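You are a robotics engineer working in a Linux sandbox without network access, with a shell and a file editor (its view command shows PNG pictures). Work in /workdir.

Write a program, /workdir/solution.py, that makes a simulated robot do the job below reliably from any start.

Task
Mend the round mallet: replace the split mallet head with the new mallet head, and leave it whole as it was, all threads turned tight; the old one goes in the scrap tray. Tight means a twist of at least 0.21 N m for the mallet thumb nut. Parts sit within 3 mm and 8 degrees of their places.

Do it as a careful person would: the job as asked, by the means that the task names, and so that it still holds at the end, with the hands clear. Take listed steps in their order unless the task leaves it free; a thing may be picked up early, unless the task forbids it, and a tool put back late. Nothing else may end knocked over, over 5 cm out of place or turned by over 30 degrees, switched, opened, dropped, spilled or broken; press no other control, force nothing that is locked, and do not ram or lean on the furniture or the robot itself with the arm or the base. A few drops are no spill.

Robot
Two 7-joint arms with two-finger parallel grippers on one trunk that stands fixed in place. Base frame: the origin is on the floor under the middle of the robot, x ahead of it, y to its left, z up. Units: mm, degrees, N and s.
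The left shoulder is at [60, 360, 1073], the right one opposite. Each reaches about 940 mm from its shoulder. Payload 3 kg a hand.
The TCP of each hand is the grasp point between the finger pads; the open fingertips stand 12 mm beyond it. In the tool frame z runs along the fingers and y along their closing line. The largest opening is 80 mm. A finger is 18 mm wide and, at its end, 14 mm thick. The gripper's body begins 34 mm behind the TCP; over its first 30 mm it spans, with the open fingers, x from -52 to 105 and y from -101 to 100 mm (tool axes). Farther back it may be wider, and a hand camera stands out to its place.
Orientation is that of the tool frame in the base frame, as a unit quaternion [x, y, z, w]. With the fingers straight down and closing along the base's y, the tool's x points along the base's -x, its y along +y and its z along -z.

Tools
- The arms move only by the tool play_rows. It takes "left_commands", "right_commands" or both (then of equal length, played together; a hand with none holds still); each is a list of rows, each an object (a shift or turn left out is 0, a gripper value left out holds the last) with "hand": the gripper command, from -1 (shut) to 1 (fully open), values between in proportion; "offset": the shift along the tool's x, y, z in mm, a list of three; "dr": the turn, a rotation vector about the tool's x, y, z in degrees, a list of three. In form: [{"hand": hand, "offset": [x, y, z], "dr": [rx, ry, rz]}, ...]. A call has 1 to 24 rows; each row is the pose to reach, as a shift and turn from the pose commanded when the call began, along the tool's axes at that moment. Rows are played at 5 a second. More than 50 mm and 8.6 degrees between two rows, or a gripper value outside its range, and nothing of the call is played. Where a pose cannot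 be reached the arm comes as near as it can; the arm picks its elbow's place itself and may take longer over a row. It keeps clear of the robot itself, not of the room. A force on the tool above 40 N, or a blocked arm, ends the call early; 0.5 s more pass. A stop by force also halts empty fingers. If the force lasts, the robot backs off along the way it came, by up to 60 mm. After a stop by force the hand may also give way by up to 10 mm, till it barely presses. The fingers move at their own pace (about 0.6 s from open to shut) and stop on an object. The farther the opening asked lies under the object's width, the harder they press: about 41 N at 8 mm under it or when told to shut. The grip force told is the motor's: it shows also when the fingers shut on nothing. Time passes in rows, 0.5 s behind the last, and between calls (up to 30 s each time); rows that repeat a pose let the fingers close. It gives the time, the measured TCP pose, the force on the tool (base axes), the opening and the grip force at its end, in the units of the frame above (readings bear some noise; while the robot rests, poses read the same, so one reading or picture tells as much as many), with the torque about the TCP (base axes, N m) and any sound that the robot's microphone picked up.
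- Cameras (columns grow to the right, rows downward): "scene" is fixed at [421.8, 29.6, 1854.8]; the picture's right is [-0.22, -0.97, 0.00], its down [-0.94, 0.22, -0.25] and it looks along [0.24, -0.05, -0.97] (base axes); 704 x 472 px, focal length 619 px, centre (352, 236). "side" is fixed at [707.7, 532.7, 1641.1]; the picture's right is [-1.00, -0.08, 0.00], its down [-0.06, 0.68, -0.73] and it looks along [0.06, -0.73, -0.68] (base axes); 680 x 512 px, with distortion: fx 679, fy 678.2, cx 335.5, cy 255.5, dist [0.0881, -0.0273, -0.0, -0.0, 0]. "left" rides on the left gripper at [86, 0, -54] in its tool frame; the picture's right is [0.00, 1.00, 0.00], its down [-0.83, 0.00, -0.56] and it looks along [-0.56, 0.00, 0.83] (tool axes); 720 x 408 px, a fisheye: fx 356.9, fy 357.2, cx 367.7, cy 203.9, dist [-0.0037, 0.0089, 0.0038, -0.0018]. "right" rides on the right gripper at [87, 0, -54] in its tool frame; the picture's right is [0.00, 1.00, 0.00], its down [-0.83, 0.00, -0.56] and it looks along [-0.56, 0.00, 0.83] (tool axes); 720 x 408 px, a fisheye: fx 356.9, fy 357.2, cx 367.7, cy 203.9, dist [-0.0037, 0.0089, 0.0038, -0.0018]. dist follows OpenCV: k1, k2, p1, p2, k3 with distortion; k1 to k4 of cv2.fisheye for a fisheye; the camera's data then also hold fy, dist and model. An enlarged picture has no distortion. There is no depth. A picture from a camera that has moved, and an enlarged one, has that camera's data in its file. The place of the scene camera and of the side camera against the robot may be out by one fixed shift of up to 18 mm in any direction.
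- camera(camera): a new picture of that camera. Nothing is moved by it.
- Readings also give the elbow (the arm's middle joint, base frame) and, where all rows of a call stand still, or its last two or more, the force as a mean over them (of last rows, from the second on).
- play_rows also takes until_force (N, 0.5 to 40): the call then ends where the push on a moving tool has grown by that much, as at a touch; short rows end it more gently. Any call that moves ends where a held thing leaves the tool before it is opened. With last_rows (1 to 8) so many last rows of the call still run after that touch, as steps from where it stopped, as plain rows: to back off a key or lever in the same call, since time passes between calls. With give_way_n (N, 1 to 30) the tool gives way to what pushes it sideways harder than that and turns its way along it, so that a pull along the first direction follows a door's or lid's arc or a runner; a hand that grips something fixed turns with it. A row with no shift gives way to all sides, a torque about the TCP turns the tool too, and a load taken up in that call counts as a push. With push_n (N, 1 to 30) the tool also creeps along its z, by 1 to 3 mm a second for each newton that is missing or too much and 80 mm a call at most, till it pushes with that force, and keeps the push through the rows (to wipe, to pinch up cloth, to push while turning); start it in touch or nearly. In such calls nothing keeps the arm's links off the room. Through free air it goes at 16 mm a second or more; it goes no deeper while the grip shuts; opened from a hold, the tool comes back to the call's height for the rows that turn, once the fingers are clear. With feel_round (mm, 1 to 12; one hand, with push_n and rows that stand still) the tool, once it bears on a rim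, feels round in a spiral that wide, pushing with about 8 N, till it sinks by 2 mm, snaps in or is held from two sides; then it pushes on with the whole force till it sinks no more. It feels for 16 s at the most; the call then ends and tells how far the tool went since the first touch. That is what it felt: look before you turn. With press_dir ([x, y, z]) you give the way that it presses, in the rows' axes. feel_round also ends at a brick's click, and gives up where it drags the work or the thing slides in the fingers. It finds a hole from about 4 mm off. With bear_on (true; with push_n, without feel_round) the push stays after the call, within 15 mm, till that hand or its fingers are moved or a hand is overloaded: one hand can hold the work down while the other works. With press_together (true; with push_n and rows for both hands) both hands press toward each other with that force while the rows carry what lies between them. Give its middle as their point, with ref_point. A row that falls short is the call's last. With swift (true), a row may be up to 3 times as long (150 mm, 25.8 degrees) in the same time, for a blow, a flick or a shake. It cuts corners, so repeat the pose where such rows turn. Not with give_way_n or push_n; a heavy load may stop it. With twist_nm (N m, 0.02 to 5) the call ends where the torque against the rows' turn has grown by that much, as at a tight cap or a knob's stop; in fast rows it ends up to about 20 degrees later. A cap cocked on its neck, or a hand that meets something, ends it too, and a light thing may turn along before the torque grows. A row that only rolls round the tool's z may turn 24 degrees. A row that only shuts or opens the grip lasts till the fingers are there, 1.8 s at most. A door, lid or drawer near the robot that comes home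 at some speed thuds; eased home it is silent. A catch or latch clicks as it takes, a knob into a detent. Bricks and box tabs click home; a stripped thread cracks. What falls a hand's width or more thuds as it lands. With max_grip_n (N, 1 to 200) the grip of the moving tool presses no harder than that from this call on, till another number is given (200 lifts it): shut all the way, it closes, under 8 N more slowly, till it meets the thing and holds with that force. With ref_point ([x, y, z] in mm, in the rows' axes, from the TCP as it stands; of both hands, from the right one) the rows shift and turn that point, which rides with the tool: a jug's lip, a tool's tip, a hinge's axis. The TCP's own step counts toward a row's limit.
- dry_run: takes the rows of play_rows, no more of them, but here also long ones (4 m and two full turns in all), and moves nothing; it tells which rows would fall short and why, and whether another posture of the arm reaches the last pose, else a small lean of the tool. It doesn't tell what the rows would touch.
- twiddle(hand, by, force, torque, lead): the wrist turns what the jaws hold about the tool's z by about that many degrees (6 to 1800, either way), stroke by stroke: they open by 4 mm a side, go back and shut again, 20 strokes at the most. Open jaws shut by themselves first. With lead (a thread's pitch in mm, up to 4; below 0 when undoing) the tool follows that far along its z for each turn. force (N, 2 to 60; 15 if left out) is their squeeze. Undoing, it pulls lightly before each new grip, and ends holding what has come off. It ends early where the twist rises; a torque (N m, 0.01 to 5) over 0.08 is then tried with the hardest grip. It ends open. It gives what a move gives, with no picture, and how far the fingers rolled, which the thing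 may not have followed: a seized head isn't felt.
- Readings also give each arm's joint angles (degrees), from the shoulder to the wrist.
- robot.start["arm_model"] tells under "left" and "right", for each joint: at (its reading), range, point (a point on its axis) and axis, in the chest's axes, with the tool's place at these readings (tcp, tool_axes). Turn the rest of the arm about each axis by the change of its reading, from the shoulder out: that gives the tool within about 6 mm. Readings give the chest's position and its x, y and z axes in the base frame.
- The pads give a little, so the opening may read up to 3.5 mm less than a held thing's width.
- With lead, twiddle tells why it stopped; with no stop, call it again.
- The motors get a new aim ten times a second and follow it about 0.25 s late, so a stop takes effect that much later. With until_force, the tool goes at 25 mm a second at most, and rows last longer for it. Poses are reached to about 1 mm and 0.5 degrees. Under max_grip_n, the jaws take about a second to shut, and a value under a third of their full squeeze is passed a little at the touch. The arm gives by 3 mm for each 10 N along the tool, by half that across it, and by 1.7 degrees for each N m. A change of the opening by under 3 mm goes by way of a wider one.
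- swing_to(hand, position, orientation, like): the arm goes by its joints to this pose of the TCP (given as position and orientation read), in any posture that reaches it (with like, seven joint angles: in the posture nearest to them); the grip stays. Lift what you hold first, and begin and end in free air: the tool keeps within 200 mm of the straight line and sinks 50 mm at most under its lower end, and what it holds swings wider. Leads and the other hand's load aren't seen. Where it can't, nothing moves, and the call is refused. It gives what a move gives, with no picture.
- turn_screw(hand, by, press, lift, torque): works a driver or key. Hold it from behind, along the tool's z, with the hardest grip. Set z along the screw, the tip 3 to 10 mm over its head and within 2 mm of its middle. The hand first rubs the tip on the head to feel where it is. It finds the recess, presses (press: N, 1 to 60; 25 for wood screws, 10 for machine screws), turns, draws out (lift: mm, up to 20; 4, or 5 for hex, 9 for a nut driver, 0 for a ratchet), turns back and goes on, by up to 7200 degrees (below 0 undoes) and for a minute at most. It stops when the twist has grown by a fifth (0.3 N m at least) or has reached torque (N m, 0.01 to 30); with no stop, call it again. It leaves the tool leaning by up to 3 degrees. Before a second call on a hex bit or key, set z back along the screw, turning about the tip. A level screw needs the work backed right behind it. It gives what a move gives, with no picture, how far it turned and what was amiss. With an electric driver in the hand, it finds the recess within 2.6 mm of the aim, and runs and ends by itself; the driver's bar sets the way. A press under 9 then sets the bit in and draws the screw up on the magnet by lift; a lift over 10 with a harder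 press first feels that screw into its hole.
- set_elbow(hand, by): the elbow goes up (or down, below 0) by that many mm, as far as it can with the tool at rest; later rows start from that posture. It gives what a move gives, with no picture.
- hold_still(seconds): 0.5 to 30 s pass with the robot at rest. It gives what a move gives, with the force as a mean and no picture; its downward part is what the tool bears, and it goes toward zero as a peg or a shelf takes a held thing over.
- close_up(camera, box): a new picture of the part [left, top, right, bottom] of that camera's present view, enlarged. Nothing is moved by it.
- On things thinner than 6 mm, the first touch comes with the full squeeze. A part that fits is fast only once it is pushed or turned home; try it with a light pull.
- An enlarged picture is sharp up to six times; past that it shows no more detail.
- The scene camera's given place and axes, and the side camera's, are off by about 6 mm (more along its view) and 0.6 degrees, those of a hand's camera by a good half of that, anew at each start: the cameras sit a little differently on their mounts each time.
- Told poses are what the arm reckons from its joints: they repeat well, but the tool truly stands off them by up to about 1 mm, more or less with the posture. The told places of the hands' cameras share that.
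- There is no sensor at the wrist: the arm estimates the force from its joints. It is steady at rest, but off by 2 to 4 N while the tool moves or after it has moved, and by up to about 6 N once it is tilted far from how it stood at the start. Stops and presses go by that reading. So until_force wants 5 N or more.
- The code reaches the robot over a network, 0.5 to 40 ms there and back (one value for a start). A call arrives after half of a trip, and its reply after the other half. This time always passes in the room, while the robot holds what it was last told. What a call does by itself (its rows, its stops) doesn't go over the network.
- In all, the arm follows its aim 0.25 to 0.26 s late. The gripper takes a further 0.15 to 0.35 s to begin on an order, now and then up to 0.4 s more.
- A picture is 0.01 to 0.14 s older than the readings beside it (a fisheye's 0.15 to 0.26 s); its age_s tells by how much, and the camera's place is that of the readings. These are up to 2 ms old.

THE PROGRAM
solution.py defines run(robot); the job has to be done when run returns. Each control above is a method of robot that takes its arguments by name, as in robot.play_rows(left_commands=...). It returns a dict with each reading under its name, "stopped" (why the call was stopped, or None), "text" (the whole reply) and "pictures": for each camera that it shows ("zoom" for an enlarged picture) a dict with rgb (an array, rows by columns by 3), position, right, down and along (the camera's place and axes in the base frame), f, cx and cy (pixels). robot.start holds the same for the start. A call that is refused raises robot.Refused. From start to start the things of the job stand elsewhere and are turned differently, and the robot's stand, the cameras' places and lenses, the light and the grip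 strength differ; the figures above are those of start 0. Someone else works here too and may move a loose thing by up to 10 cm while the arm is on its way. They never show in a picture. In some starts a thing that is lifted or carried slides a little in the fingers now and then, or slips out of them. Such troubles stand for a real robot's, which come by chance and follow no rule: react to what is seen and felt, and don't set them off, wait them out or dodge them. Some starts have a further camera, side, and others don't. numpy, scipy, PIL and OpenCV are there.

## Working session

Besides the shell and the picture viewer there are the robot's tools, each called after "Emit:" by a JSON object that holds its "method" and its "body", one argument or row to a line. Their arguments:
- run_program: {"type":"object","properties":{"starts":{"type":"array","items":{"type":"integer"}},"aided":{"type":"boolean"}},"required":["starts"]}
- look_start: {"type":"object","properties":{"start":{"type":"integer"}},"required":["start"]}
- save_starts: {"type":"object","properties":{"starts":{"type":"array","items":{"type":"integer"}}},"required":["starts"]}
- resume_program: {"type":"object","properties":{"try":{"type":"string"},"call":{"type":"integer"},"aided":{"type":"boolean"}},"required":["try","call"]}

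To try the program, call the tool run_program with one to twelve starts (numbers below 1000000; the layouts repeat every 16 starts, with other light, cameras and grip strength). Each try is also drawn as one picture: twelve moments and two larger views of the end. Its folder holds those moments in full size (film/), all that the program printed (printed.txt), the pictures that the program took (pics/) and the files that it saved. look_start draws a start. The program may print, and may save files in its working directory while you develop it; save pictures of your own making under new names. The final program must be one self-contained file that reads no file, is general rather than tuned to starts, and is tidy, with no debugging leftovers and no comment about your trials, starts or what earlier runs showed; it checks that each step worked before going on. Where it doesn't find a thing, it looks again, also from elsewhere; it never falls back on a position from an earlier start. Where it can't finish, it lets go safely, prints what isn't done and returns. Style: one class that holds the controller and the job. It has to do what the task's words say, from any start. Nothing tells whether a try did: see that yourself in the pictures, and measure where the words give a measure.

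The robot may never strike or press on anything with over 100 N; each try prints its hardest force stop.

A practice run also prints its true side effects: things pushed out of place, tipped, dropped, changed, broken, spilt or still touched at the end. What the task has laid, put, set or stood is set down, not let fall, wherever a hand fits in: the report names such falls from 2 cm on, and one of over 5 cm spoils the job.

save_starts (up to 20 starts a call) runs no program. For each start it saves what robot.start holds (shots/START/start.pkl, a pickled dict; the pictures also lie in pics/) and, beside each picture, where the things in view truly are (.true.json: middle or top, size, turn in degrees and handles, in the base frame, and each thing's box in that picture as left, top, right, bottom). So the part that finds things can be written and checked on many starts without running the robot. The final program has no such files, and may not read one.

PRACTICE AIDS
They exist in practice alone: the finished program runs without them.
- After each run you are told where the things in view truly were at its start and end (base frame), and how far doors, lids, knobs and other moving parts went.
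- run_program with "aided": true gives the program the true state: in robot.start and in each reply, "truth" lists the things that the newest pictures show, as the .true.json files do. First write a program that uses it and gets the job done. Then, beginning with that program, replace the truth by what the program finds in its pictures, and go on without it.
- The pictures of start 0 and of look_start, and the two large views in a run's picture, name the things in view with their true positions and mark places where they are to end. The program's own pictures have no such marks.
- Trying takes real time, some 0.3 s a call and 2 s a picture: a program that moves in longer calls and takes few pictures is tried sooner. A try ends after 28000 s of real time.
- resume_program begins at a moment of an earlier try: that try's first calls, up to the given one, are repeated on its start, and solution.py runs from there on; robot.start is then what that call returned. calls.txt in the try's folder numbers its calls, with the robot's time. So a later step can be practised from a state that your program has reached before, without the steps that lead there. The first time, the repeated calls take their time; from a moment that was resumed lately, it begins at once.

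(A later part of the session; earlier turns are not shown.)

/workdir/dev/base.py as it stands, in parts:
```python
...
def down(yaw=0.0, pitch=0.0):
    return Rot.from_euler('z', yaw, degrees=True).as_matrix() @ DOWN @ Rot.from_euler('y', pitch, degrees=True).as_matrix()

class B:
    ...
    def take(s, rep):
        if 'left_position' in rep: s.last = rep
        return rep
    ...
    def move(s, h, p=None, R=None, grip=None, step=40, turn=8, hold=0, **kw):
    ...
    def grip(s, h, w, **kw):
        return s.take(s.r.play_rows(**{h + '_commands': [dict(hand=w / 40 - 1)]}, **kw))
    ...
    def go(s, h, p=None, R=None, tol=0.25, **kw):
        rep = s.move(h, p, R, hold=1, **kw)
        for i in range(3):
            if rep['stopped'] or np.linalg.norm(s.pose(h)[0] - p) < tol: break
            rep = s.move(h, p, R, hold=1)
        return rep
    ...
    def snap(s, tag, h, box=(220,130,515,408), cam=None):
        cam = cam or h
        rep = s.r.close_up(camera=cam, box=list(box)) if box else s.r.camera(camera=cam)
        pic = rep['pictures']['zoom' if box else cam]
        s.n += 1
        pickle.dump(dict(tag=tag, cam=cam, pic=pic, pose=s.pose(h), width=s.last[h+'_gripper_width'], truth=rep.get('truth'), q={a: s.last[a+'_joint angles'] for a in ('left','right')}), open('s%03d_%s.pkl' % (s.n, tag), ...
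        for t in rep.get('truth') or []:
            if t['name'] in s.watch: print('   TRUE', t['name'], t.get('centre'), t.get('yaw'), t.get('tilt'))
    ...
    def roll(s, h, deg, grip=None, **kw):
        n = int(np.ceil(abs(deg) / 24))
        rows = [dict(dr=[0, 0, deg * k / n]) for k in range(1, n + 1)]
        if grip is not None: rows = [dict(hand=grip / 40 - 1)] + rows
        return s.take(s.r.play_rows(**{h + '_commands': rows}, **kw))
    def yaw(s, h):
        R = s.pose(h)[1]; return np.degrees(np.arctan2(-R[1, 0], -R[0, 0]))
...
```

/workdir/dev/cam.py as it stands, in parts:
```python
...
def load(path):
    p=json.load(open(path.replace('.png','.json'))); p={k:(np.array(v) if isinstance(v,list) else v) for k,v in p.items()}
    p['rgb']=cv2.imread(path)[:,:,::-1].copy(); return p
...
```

View /workdir/dev/o.png

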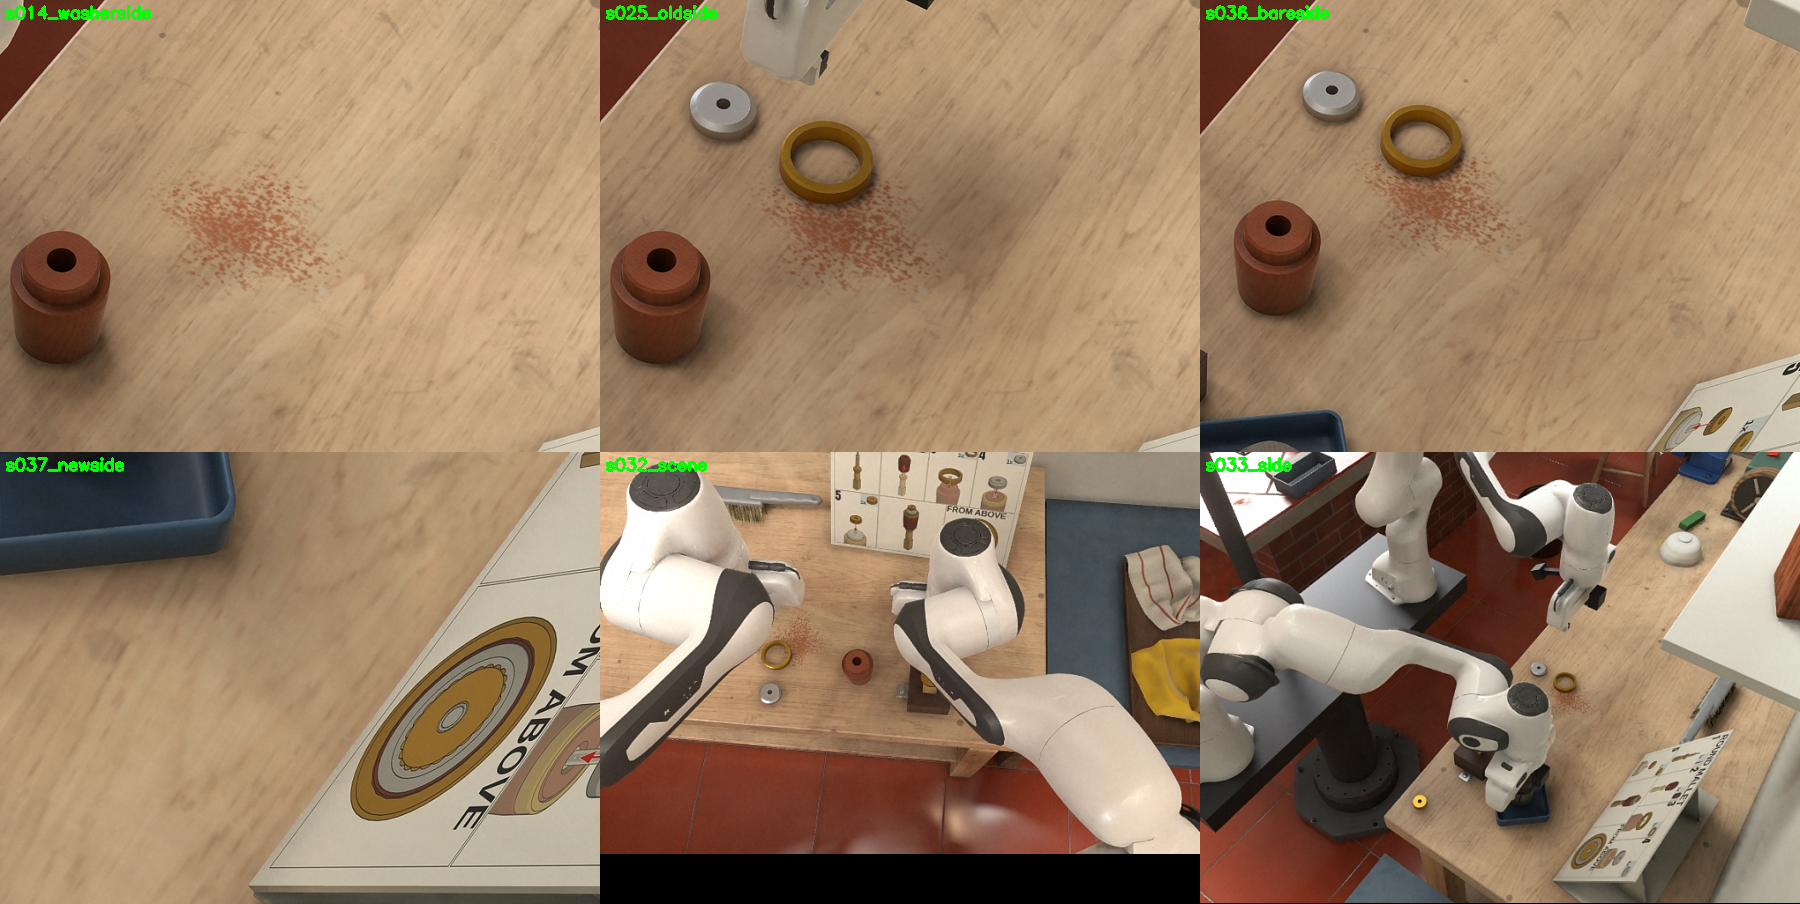

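```bash
cd /workdir; cat > dev/vis.py <<'E'
import numpy as np, cv2
from scipy.spatial.transform import Rotation

UP = np.array([0.0, 0.0, 1.0])
PROFILES = {
    "nut": [(4.3, 0), (15, 0), (15, 13), (14, 14), (4.3, 14)],
    "washer": [(4.4, 0), (21, 0), (21, 8), (17, 12), (4.4, 12)],
    "hoop": [(22.5, 0), (28.5, 0), (28.5, 12.3), (27.3, 13.5), (22.5, 13.5)],
    "head": [(8.5, 0), (25, 0), (28.5, 8), (28.5, 56), (26.5, 58), (22, 58), (22, 70.5), (20.5, 72), (8.5, 72)],
    "handle": [(0, -6), (18, -6), (18, 0), (8, 0), (8, 62), (6.5, 64), (4, 64), (4, 97.8), (2.8, 99), (0, 99)],
}
SEATS = {"handle": 0.0, "head": 0.0, "hoop": 58.0, "washer": 72.0, "nut": 84.0}

def project(pic, points):
    c = (np.asarray(points, float) - pic["position"]) @ np.array([pic["right"], pic["down"], pic["along"]]).T
    if pic.get("model") == "fisheye":
        r = np.hypot(c[..., 0], c[..., 1]) + 1e-9
        t = np.arctan2(r, c[..., 2])
        s = t * np.polyval([*pic["dist"][::-1], 1], t * t) / r
    else:
        s = 1 / np.maximum(c[..., 2], 1.0)
        if pic.get("model"):
            k = pic["dist"]
            s = s * np.polyval([k[4], k[1], k[0], 1], np.minimum((c[..., 0] ** 2 + c[..., 1] ** 2) * s * s, 1.0))
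    return np.stack([pic["cx"] + pic["f"] * c[..., 0] * s, pic["cy"] + pic.get("fy", pic["f"]) * c[..., 1] * s], -1)

def sample(image, uv):
    flat = uv.reshape(-1, 2).astype(np.float32)
    pad = -len(flat) % 1024
    grid = np.pad(flat, ((0, pad), (0, 0))).reshape(-1, 1024, 2)
    out = cv2.remap(image, grid, None, cv2.INTER_LINEAR, borderMode=cv2.BORDER_REPLICATE)
    return out.reshape(-1, *image.shape[2:])[:len(flat)].reshape(*uv.shape[:-1], *image.shape[2:])

def frame(axis):
    axis = np.asarray(axis, float) / np.linalg.norm(axis)
    a = np.cross([0.0, 1.0, 0.0] if abs(axis[1]) < 0.9 else [1.0, 0.0, 0.0], axis)
    a /= np.linalg.norm(a)
    return np.array([a, np.cross(axis, a), axis]).T

def solid(*parts):
    return [np.array(PROFILES[n], float) + [0, z] for n, z in parts]

def stack(*names):
    return solid(*[(n, SEATS[n]) for n in names])

def outline(shape, eye, per=5, arc=4.0):
    """local frame"""
    pts, tans, ids = [], [], []
    rho, az = np.hypot(eye[0], eye[1]), np.arctan2(eye[1], eye[0])
    u = (np.arange(per) + 0.5) / per
    for si, prof in enumerate(shape):
        for vi, ((r, z), (r2, z2)) in enumerate(zip(prof, np.roll(prof, -1, 0))):
            if r > 0:
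                n = max(10, int(2 * np.pi * r / arc))
                a = az + 2 * np.pi * (np.arange(n)[:, None] + u) / n
                pts.append(np.stack([r * np.cos(a), r * np.sin(a), z + 0 * a], -1))
                tans.append(np.stack([-np.sin(a), np.cos(a), 0 * a], -1))
                ids += [(si, vi, 0)] * n
            if z2 - z > 3:
                c = (r + (r2 - r) / (z2 - z) * (eye[2] - z)) / max(rho, 1e-6)
                if abs(c) < 1:
                    n = max(1, int((z2 - z) / arc))
                    s = (np.arange(n)[:, None] + u) / n
                    for a in (az + np.arccos(c), az - np.arccos(c)):
                        p, q = np.array([r * np.cos(a), r * np.sin(a), z]), np.array([r2 * np.cos(a), r2 * np.sin(a), z2])
                        pts.append(p + s[..., None] * (q - p))
                        tans.append(np.broadcast_to((q - p) / np.linalg.norm(q - p), (n, per, 3)))
                        ids += [(si, vi, 1)] * n
    pts, tans, ids = np.concatenate(pts), np.concatenate(tans), np.array(ids)
    body = np.zeros((600, 160), np.uint8)
    for prof in shape:
        cv2.fillPoly(body, [np.round((prof + [0, 20]) * 4).astype(np.int32)], 1)
    body = cv2.erode(body, np.ones((3, 3), np.uint8))
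    ends = pts[:, [0, -1]]
    ray = eye - ends
    ray /= np.linalg.norm(ray, axis=-1, keepdims=True)
    q = ends[:, :, None] + ray[:, :, None] * np.r_[np.arange(0.3, 6, 0.4), np.arange(6, 110, 2.0)][:, None]
    ri = np.minimum(np.hypot(q[..., 0], q[..., 1]) * 4 + 0.5, 159).astype(int)
    zi = np.clip((q[..., 2] + 20) * 4 + 0.5, 0, 599).astype(int)
    seen = ~body[zi, ri].any(axis=(1, 2))
    return pts[seen], tans[seen], ids[seen]

def behind_fingers(pic, pts):
    if "tool" not in pic:
        return np.zeros(pts.shape[:-1], bool)
    p, R, w = pic["tool"]
    a, e = (pts - p) @ R, (pic["position"] - p) @ R
    q = a[..., None, :] + (e - a)[..., None, :] * np.linspace(0, 0.6, 40)[:, None]
    y = np.abs(q[..., 1]) - w / 2
    return ((np.abs(q[..., 0]) < 11) & (q[..., 2] < 13) & (q[..., 2] > -50) & (y > -1.5) & (y < 28)).any(-1)

def edges(pic, shape, pos, axis):
    F = frame(axis)
    pts, tans, ids = outline(shape, (pic["position"] - pos) @ F)
    pts, tans = pos + pts @ F.T, tans @ F.T
    uv = project(pic, pts)
    h, w = pic["rgb"].shape[:2]
    ok = ((uv > 3) & (uv < [w - 4, h - 4])).all(axis=(1, 2)) & ~behind_fingers(pic, pts[:, [0, -1]]).any(1)
    pts, tans, ids, uv = pts[ok], tans[ok], ids[ok], uv[ok]
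    t = project(pic, pts + 0.1 * tans) - uv
    t /= np.linalg.norm(t, axis=-1, keepdims=True) + 1e-12
    return pts, uv, np.stack([t[..., 1], -t[..., 0]], -1), ids

def tone(pic):
    if "tone" not in pic:
        pic["tone"] = np.log(cv2.GaussianBlur(pic["rgb"].astype(np.float32), (0, 0), 0.8) + 20)
    return pic["tone"]

def scale(pic, pos):
    d = pos - pic["position"]
    side = np.cross(d, pic["down"])
    return float(np.linalg.norm(project(pic, pos + side / np.linalg.norm(side)) - project(pic, pos)))

def strength(pic, uv, normal, reach, step):
    off = np.arange(-reach - 1, reach + 2) * step
    prof = sample(tone(pic), uv[:, :, None] + normal[:, :, None] * off[:, None]).mean(1)
    return np.linalg.norm(prof[:, 2:] - prof[:, :-2], axis=-1)

def draw(pic, shape, pos, axis, im=None, col=(0,255,0), k=1):
    pts, uv, n, ids = edges(pic, shape, pos, axis)
    if im is None: im = cv2.resize(pic["rgb"][:, :, ::-1], None, fx=k, fy=k, interpolation=cv2.INTER_CUBIC)
    for p in uv[:, 2]:
        cv2.circle(im, tuple(np.round(((p + .5) * k - .5) * 16).astype(int)), 16, col, -1, cv2.LINE_AA, 4)
    return im
E
cat > dev/data.py <<'E'
import pickle,glob,numpy as np
def get(run,pat):
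    f=sorted(glob.glob(f'/workdir/runs/{run}/{pat}*.pkl'))[0]; d=pickle.load(open(f,'rb')); p=d['pic']
    if d['cam'] in('left','right'): p['tool']=(*d['pose'],d['width'])
    p['true']={t['name']:t for t in d['truth'] or []}; p['cam']=d['cam']; p['q']=d['q']
    return p
E
cat > dev/t1.py <<'E'
import sys; sys.path.insert(0,'dev')
from vis import *; from data import get
from scipy.optimize import minimize
def score(p,shape,pos,axis=UP,step=1.5):
    pts,uv,n,ids=edges(p,shape,pos,axis); return pts
def crude(p,shape,pos,free=3):
    pos=np.array(pos,float)
    for step,rng,g in((3,4,.5),(2,1.5,.25),(1.2,.6,.1)):
        pts,uv,n,ids=edges(p,shape,pos,UP); K=40
        E=strength(p,uv,n,K,step); E=E/(E+0.15)
        J=np.stack([((project(p,pts[:,2]+d)-uv[:,2])*n[:,2]).sum(-1) for d in np.eye(3)],-1)/step
        a=np.arange(-rng,rng+.01,g); D=np.stack(np.meshgrid(a,a,a),-1).reshape(-1,3)
        o=np.clip(np.round(D@J.T+K).astype(int),0,2*K); s=E[np.arange(len(E)),o].mean(1); pos=pos+D[s.argmax()]
    return pos,s.max()
if __name__=='__main__':
  run='005_start16'; ims=[]
  M=[615,-80,966]
  for pat,shape,pos in [('s009',solid(('nut',0)),[615,-80,1091]),('s016',solid(('washer',0)),[614,-80,1092]),('s021',solid(('hoop',0)),[615,-80,1085]),('s040',solid(('head',0)),[644,53,850]),('s035',stack('handle'),M),('s001',stack('handle','head','hoop','washer','nut'),M)]:
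    p=get(run,pat); q,s=crude(p,shape,pos); print(pat,q.round(2),round(s,3))
    im=draw(p,shape,q,UP,k=2); uv=edges(p,shape,q,UP)[1].reshape(-1,2)*2
    c=(uv.min(0)+uv.max(0))/2; r=(uv.max(0)-uv.min(0)).max()/2+15
    ims.append(cv2.warpAffine(im,np.array([[320/r,0,320-c[0]*320/r],[0,320/r,320-c[1]*320/r]]),(640,640),flags=cv2.INTER_AREA))
  cv2.imwrite('dev/o.png',np.vstack([np.hstack(ims[:3]),np.hstack(ims[3:])]))
E
python3 dev/t1.py
```

```text
s009 [ 612.85  -83.75 1093.95] 0.59
s016 [ 619.05  -81.1  1088.45] 0.593
s021 [ 618.75  -80.95 1082.25] 0.633
s040 [643.4  51.1 847. ] 0.433
s035 [611.15 -83.55 969.85] 0.618
s001 [611.9  -83.6  968.95] 0.637
```

View /workdir/dev/o.png

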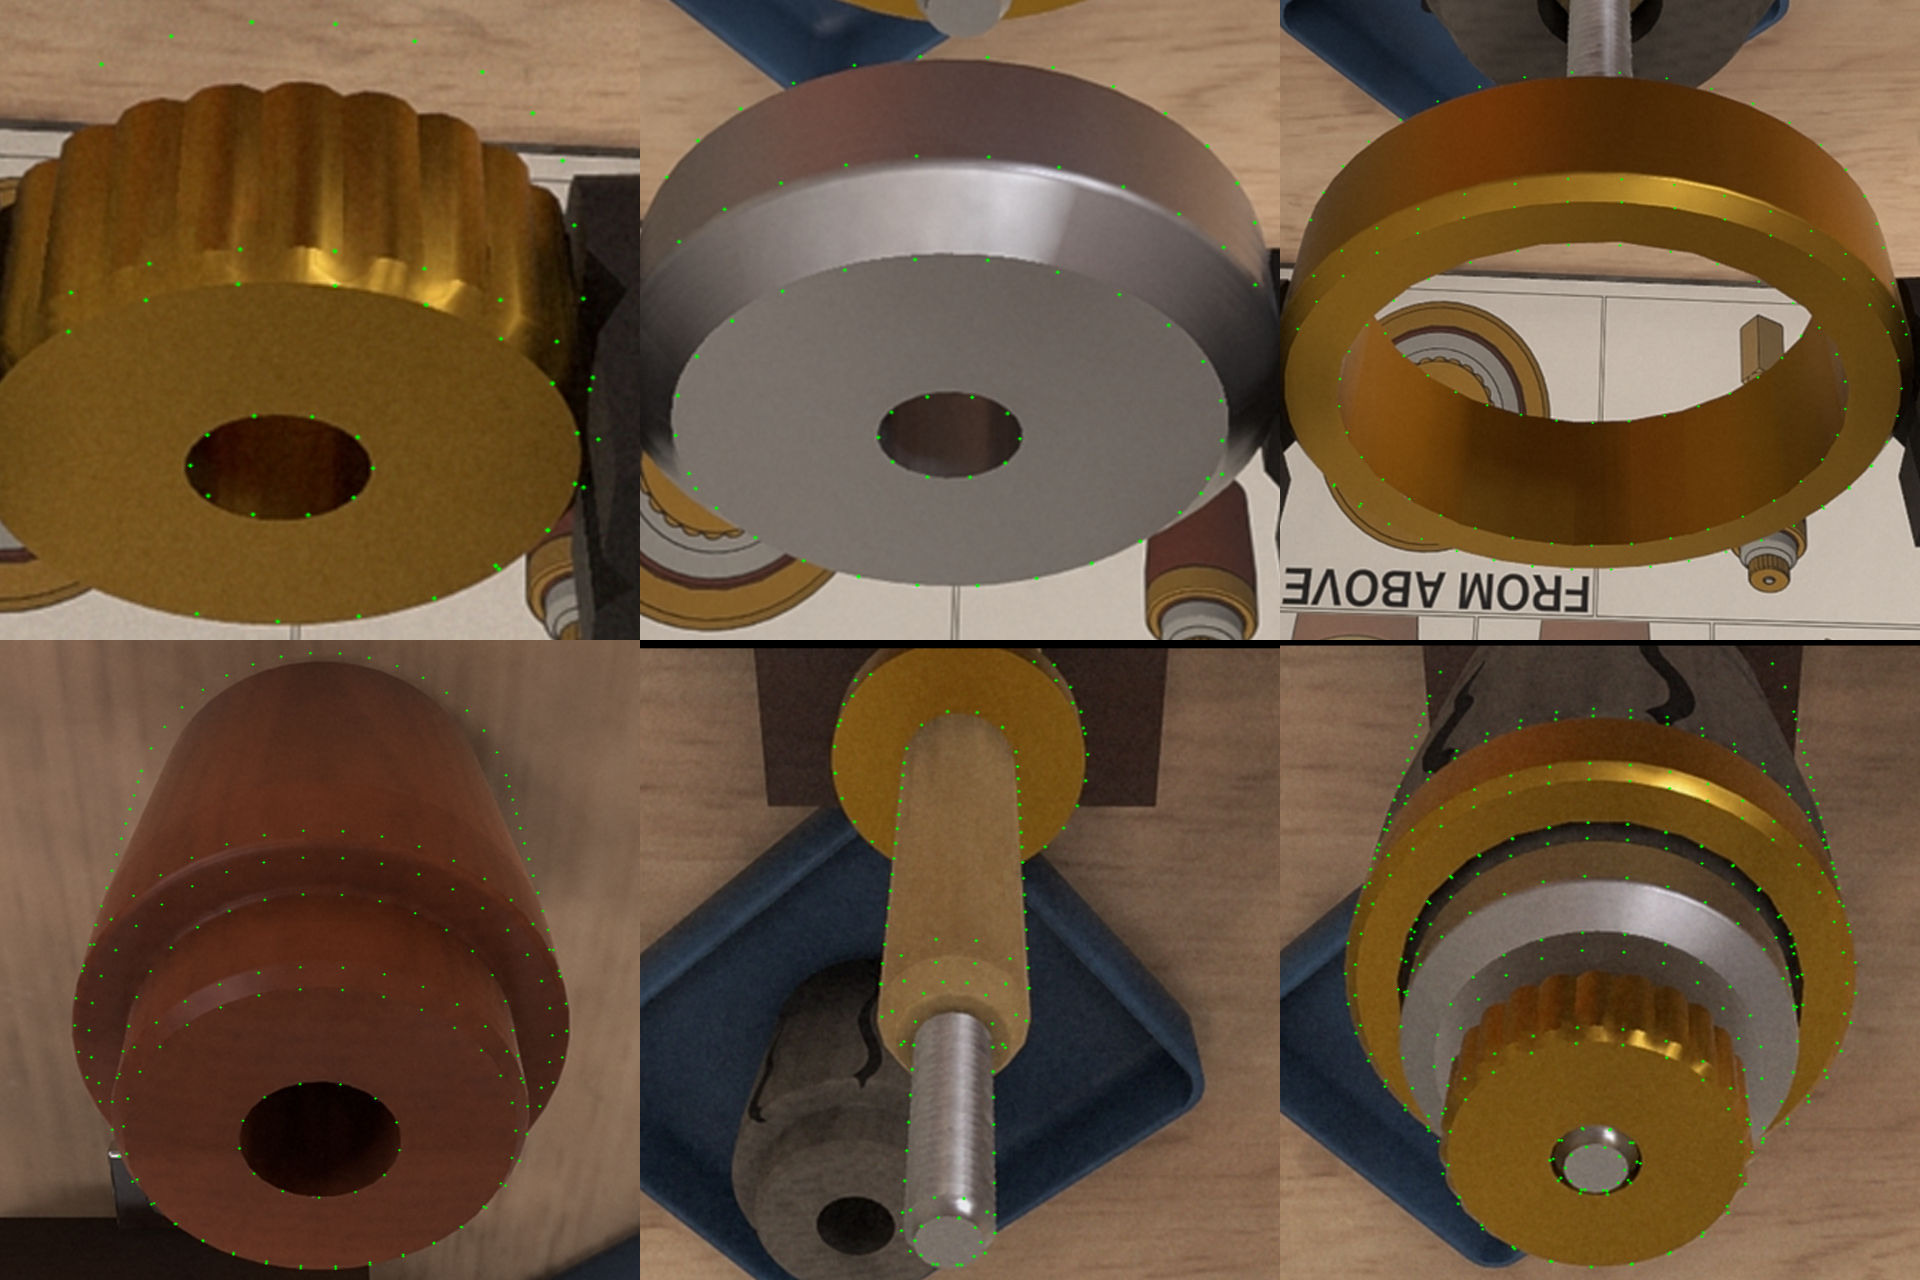

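```bash
cd /workdir; cat > dev/t2.py <<'E'
import sys; sys.path.insert(0,'dev')
import vis
from vis import *; from data import get; from t1 import crude
from scipy.optimize import least_squares
P0=dict(nh=4.3,nk=14.8,nz0=2.2,nzc=13,nt=14, wh=4.4,wzc=8.5,wt=16.9,wz0=.3, hi=22.5,hzc=12.3,ht=27.3,hH=13.5,hz0=.3,
 eh=8.5,eb=25,ezb=1,ez1=50,ezc=56.7,es=27.2,ez=58,en=22,ezn=70.5,et=20.6, tr=8,tz1=59.5,tr2=5.5,tz2=63,sr=4,sz=97.8,st=2.8)
def setp(p):
    g=type('g',(),p)
    vis.PROFILES.update(nut=[(g.nh,g.nz0),(g.nk,g.nz0),(g.nk,g.nzc),(g.nt,14),(g.nh,14)],
     washer=[(g.wh,g.wz0),(21,g.wz0),(21,g.wzc),(g.wt,12),(g.wh,12)],
     hoop=[(g.hi,g.hz0),(28.5,g.hz0),(28.5,g.hzc),(g.ht,g.hH),(g.hi,g.hH)],
     head=[(g.eh,g.ezb),(g.eb,g.ezb),(28.5,g.ez1),(28.5,g.ezc),(g.es,g.ez),(g.en,g.ez),(g.en,g.ezn),(g.et,72),(g.eh,72)],
     handle=[(0,-6),(18,-6),(18,0),(g.tr,0),(g.tr,g.tz1),(g.tr2,g.tz2),(g.sr,g.tz2),(g.sr,g.sz),(g.st,99),(0,99)])
setp(P0)
M=[615,-80,966]; S=lambda *n:[(a,SEATS[a]) for a in n]
obs=[]
for run in ['005_start16','005_start0']:
  L=[('s009',[('nut',0)],[615,-80,1091]),('s011',[('nut',0)],[575,-235,850]),('s012',[('nut',0)],[575,-235,850]),('s016',[('washer',0)],[614,-80,1091]),('s017',[('washer',0)],[590,215,850]),
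    ('s039',[('head',0)],[644,53,850]),('s040',[('head',0)],[644,53,850]),('s041',[('head',0)],[644,53,850]),('s035',S('handle'),M),('s013',S('handle','head','hoop','washer'),M),('s019',S('handle','head','hoop'),M),('s020',S('handle','head','hoop'),M)]+[(k,S('handle','head','hoop','washer','nut'),M) for k in('s001','s003','s004','s005')]
  if run=='005_start16': L+=[('s021',[('hoop',0)],[615,-80,1085]),('s022',[('hoop',0)],[665,214,850]),('s026',S('handle','head'),M),('s025',[('head',0)],None),('s025',[('hoop',0)],None)]
  else: L+=[('s036',S('handle'),M),('s037',[('head',0)],[644,53,850])]
  for pat,parts,pos in L:
    if pos is None: continue
    p=get(run,pat)
    if p['cam']=='side':
        best=max((crude(p,solid(*parts),np.array(pos)+[a,0,b]) for a in(-16,-8,0,8,16) for b in(-24,-16,-8,0,8,16,24)),key=lambda t:t[1]); q,s=best
    else: q,s=crude(p,solid(*parts),pos)
    obs.append([run+pat,p,parts,q])
keys=list(P0); x=np.array([P0[k] for k in keys],float)
for it in range(7):
    setp(dict(zip(keys,x))); rows=[];rhs=[];W=[]
    for i,(nm,p,parts,q) in enumerate(obs):
        sh=solid(*parts); pts,uv,n,ids=edges(p,sh,q,UP); sc=scale(p,q+[0,0,sh[-1][:,1].max()]); K=max(3,int(sc*(1.0 if it<3 else .55)))
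        E=strength(p,uv,n,K,1); j=E[:,1:-1].argmax(1)+1; a=np.arange(len(E)); l,c,r=E[a,j-1],E[a,j],E[a,j+1]
        good=(c>=l)&(c>=r); d=j-K+np.clip(.5*(l-r)/(l-2*c+r-1e-9),-.5,.5); w=good*c/(c+.15)/(1+(d/sc/.4)**2)
        c0=pts[:,2]; jac=lambda D:((project(p,c0+D*.01)-uv[:,2])*n[:,2]).sum(-1)/.01
        A=np.zeros((len(E),len(keys)+3*len(obs)))
        for k in range(3): A[:,len(keys)+3*i+k]=jac(np.eye(3)[k])
        rad=(c0-q)*[1,1,0]; rad/=np.linalg.norm(rad,axis=1,keepdims=True); jr,jz=jac(rad),jac(UP)
        for k in range(len(keys)):
            x2=x.copy(); x2[k]+=1; setp(dict(zip(keys,x2))); sh2=solid(*parts)
            dv=np.zeros((len(E),2))
            for m,(si,vi,kind) in enumerate(ids):
                D=sh2[si]-sh[si]
                if kind==0: dv[m]=D[vi]
                else:
                    t=(c0[m,2]-q[2]-sh[si][vi,1])/(sh[si][vi+1,1]-sh[si][vi,1]); dv[m]=D[vi]*(1-t)+D[vi+1]*t
            A[:,k]=dv[:,0]*jr+dv[:,1]*jz
        setp(dict(zip(keys,x))); rows.append(A*np.sqrt(w)[:,None]/sc); rhs.append(d*np.sqrt(w)/sc)
    A=np.vstack(rows+[np.eye(rows[0].shape[1])*.15]); b=np.concatenate(rhs+[np.zeros(rows[0].shape[1])]); dx=np.linalg.lstsq(A,b,rcond=None)[0]
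    x+=dx[:len(keys)]
    for i,o in enumerate(obs): o[3]=o[3]+dx[len(keys)+3*i:][:3]
print({k:round(float(v),2) for k,v in zip(keys,x)})
setp(dict(zip(keys,x)))
print(' '.join(f'{o[0][4:]}{o[3].round(1).tolist()}' for o in obs))
ims=[]
for i in (0,6,7,8,-2,-1):
    nm,p,parts,q=obs[i]; shape=solid(*parts)
    im=draw(p,shape,q,UP,k=2); uv=edges(p,shape,q,UP)[1].reshape(-1,2)*2
    c=(uv.min(0)+uv.max(0))/2; r=(uv.max(0)-uv.min(0)).max()/2*1.15+15
    ims.append(cv2.warpAffine(im,np.array([[290/r,0,290-c[0]*290/r],[0,290/r,290-c[1]*290/r]]),(580,580),flags=cv2.INTER_AREA))
cv2.imwrite('dev/o.png',np.vstack([np.hstack(ims[:3]),np.hstack(ims[3:])]))
E
time python3 dev/t2.py
```

```text
{'nh': 4.27, 'nk': 14.92, 'nz0': 4.01, 'nzc': 12.73, 'nt': 14.09, 'wh': 4.4, 'wzc': 8.78, 'wt': 17.02, 'wz0': 0.94, 'hi': 22.43, 'hzc': 11.83, 'ht': 27.08, 'hH': 13.5, 'hz0': 0.77, 'eh': 8.36, 'eb': 25.2, 'ezb': 2.79, 'ez1': 45.97, 'ezc': 58.73, 'es': 28.24, 'ez': 58.33, 'en': 22.11, 'ezn': 70.3, 'et': 20.62, 'tr': 8.09, 'tz1': 60.88, 'tr2': 4.98, 'tz2': 63.38, 'sr': 4.04, 'sz': 97.42, 'st': 3.05}
start16s009[612.3, -83.9, 1094.3] start16s011[571.7, -238.6, 853.3] start16s012[571.4, -239.1, 852.6] start16s016[617.7, -81.1, 1089.3] start16s017[593.6, 213.6, 847.8] start16s039[642.9, 51.5, 846.0] start16s040[643.4, 51.1, 846.9] start16s041[643.2, 51.1, 847.6] start16s035[611.4, -83.6, 969.9] start16s013[618.5, -80.5, 963.6] start16s019[618.6, -80.3, 963.5] start16s020[618.6, -80.0, 963.3] start16s001[611.7, -83.6, 969.2] start16s003[610.7, -76.7, 969.3] start16s004[618.3, -82.4, 969.0] start16s005[617.4, -76.0, 969.6] start16s021[618.4, -80.9, 1082.4] start16s022[669.1, 213.3, 847.9] start16s026[611.7, -83.7, 968.7] start0s009[615.2, -79.6, 1095.2] start0s011[575.7, -234.1, 854.0] start0s012[576.0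, -234.1, 853.9] start0s016[617.1, -80.1, 1094.5] start0s017[592.8, 214.6, 855.6] start0s039[643.6, 49.7, 853.7] start0s040[644.1, 49.4, 854.0] start0s041[644.4, 49.0, 854.3] start0s035[615.9, -79.0, 969.9] start0s013[618.0, -80.0, 970.6] start0s019[618.1, -80.3, 970.0] start0s020[618.4, -79.8, 970.1] start0s001[615.8, -79.4, 970.0] start0s003[616.4, -79.8, 969.9] start0s004[615.1, -80.0, 970.2] start0s005[615.9, -80.8, 970.2] start0s036[611.3, -84.9, 987.5] start0s037[651.2, 48.4, 838.4]
real	0m7.342s
user	0m10.597s
sys	0m0.351s
```

View /workdir/dev/o.png

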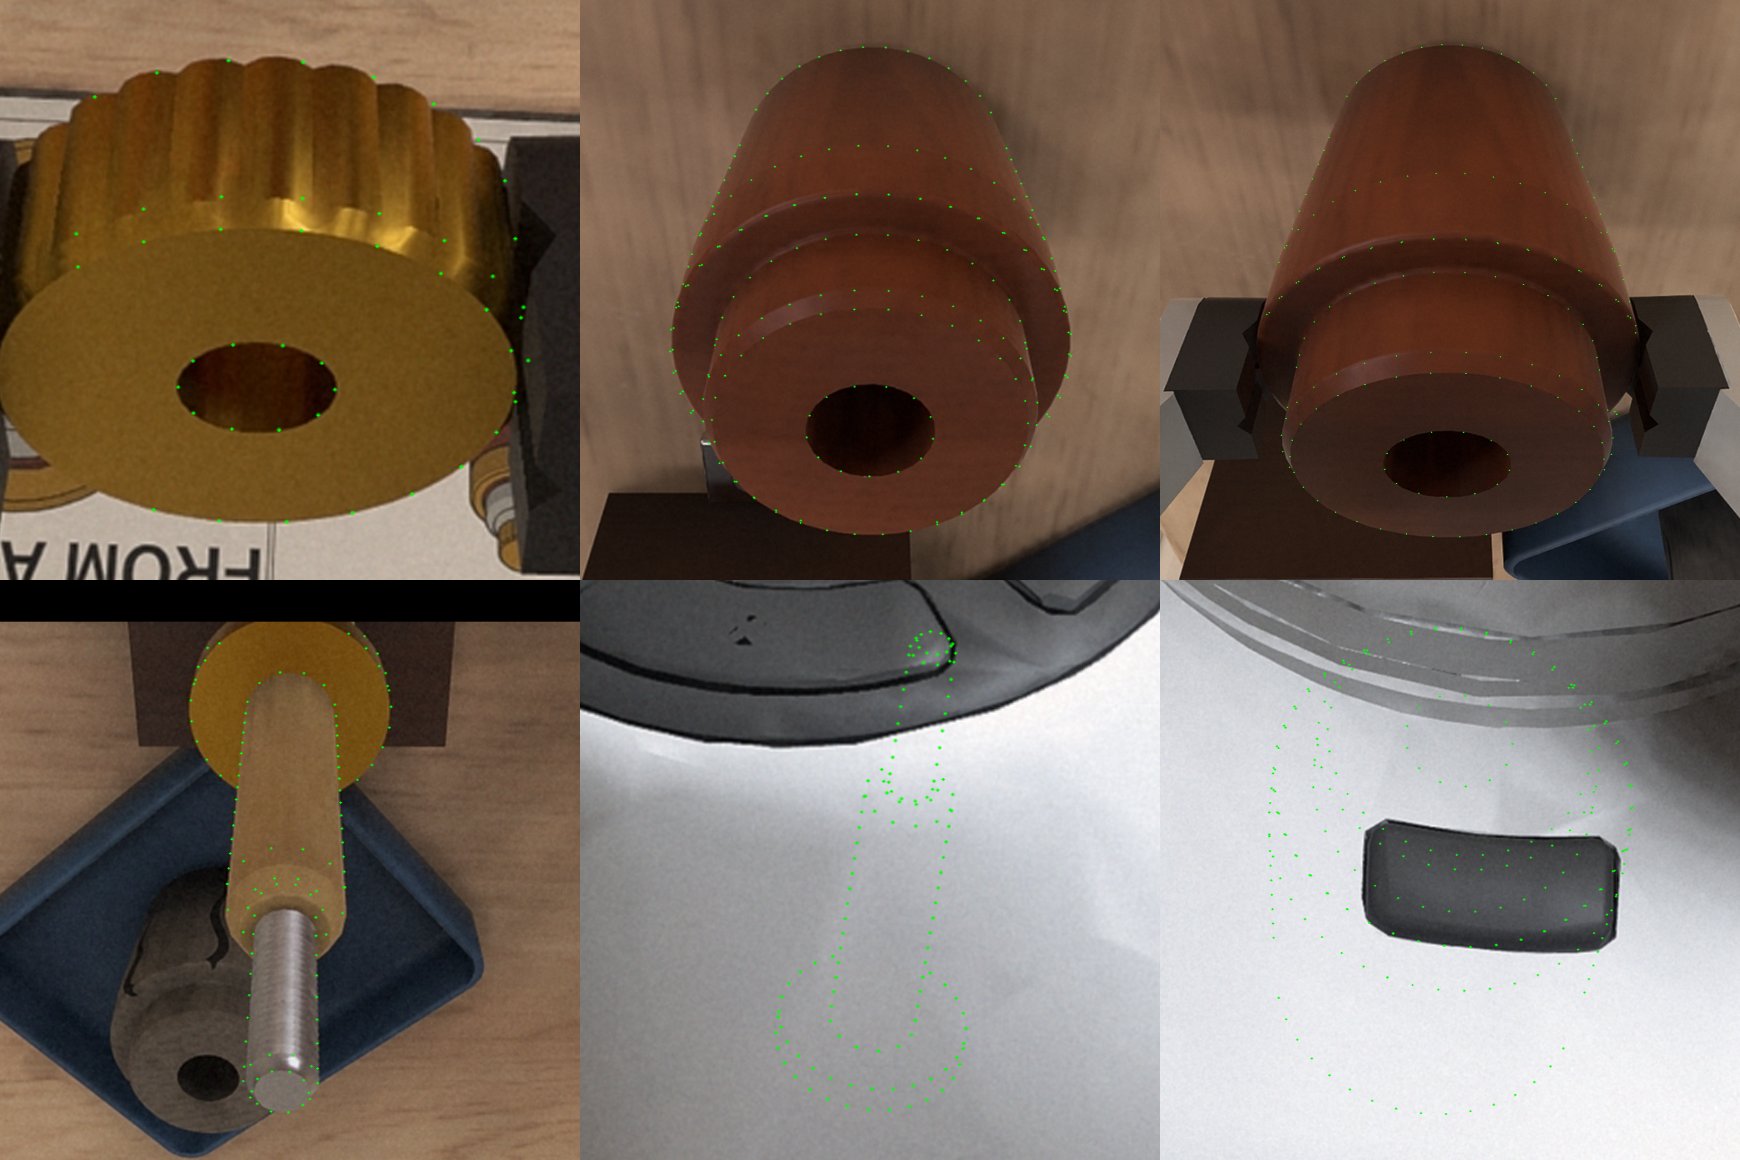

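```bash
cd /workdir; cat > dev/x5.py <<'E'
def run(robot):
    b = B(robot); h='right'; Z=lambda z:np.array([0,0,z])
    T={t['name']:t for t in robot.start['truth']}
    M=np.array(T['mallet thumb nut']['centre'])*[1,1,0]
    v={644:0,745:1,663:2,556:3,579:4,786:5,681:6,686:7}[int(T['new mallet head']['centre'][0])]
    out=[]
    def rd(tag, n=0):
        if n: b.take(robot.hold_still(seconds=n))
        t=robot.close_up(camera=h,box=[220,130,515,408]).get('truth') if tag[0]=='*' else None
        y=[ (x['name'][7:10],x['yaw'],x['centre'][2]) for x in t or [] if x['name'] in('mallet thumb nut','mallet handle')]
        l=b.last; extra=[x for x in l['text'].split('\n') if not x.startswith(('left','right_','chest','time_s','right joints'))]
        print(tag,l['time_s'],'yaw',round(b.yaw(h),1),'Tz',l[h+'_torque'][2],'Fz',l[h+'_force'][2],'g',l[h+'_finger_force'],y or '',[e[:110] for e in extra] or '')
    b.go(h, M+Z(1110), down(0), grip=80); b.snap('stack',h); b.snap('full',h,None)
    b.go(h, M+Z(1064), down(0), grip=42); b.grip(h,0); rd('*shut')
    b.roll(h,-100); rd('*undone')
    if v in (0,1):
        b.roll(h,85); rd('*near',1)
        for k in range(14 if v==0 else 30):
            b.roll(h,3 if v==0 else 5); rd('*s' if k%3==2 else 's',1 if v==0 else 0)
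    elif v in (2,3,4):
        g={2:8,3:13,4:20}[v]
        b.grip(h,40); b.grip(h,0,max_grip_n=g); rd('*grip')
        b.roll(h,170); rd('*fast'); rd('w',2); rd('w',2)
        b.grip(h,40); b.roll(h,-60); b.grip(h,0,max_grip_n=200); rd('*regrip',1)
        r=b.take(robot.play_rows(right_commands=[dict(dr=[0,0,1.5*k]) for k in range(1,25)],twist_nm=0.3)); rd('*twist'); rd('w',2)
    elif v==5:
        b.take(robot.twiddle(hand=h,by=360,lead=1.25,torque=0.3,force=15)); rd('*tw')
        b.grip(h,0); rd('*regrip',1)
        for k in range(6): b.roll(h,-3); rd('u',1)
    elif v==6:
        b.roll(h,170,twist_nm=0.15); rd('*fast'); rd('w',2)
        b.roll(h,-60); rd('*undone')
        r=b.take(robot.play_rows(right_commands=[dict(dr=[0,0,4*k]) for k in range(1,25)],twist_nm=0.15)); rd('*twist'); rd('w',2)
    else:
        b.roll(h,80); rd('*near',1)
        for tw in (.1,.1,.1,.1):
            r=b.take(robot.play_rows(right_commands=[dict(dr=[0,0,1.5*k]) for k in range(1,25)],twist_nm=tw)); rd('*twist'); rd('w',2)
    b.grip(h,60); b.move(h,M+Z(1110))
E
cat dev/base.py dev/x5.py > solution.py
```

```text
(no output)
```

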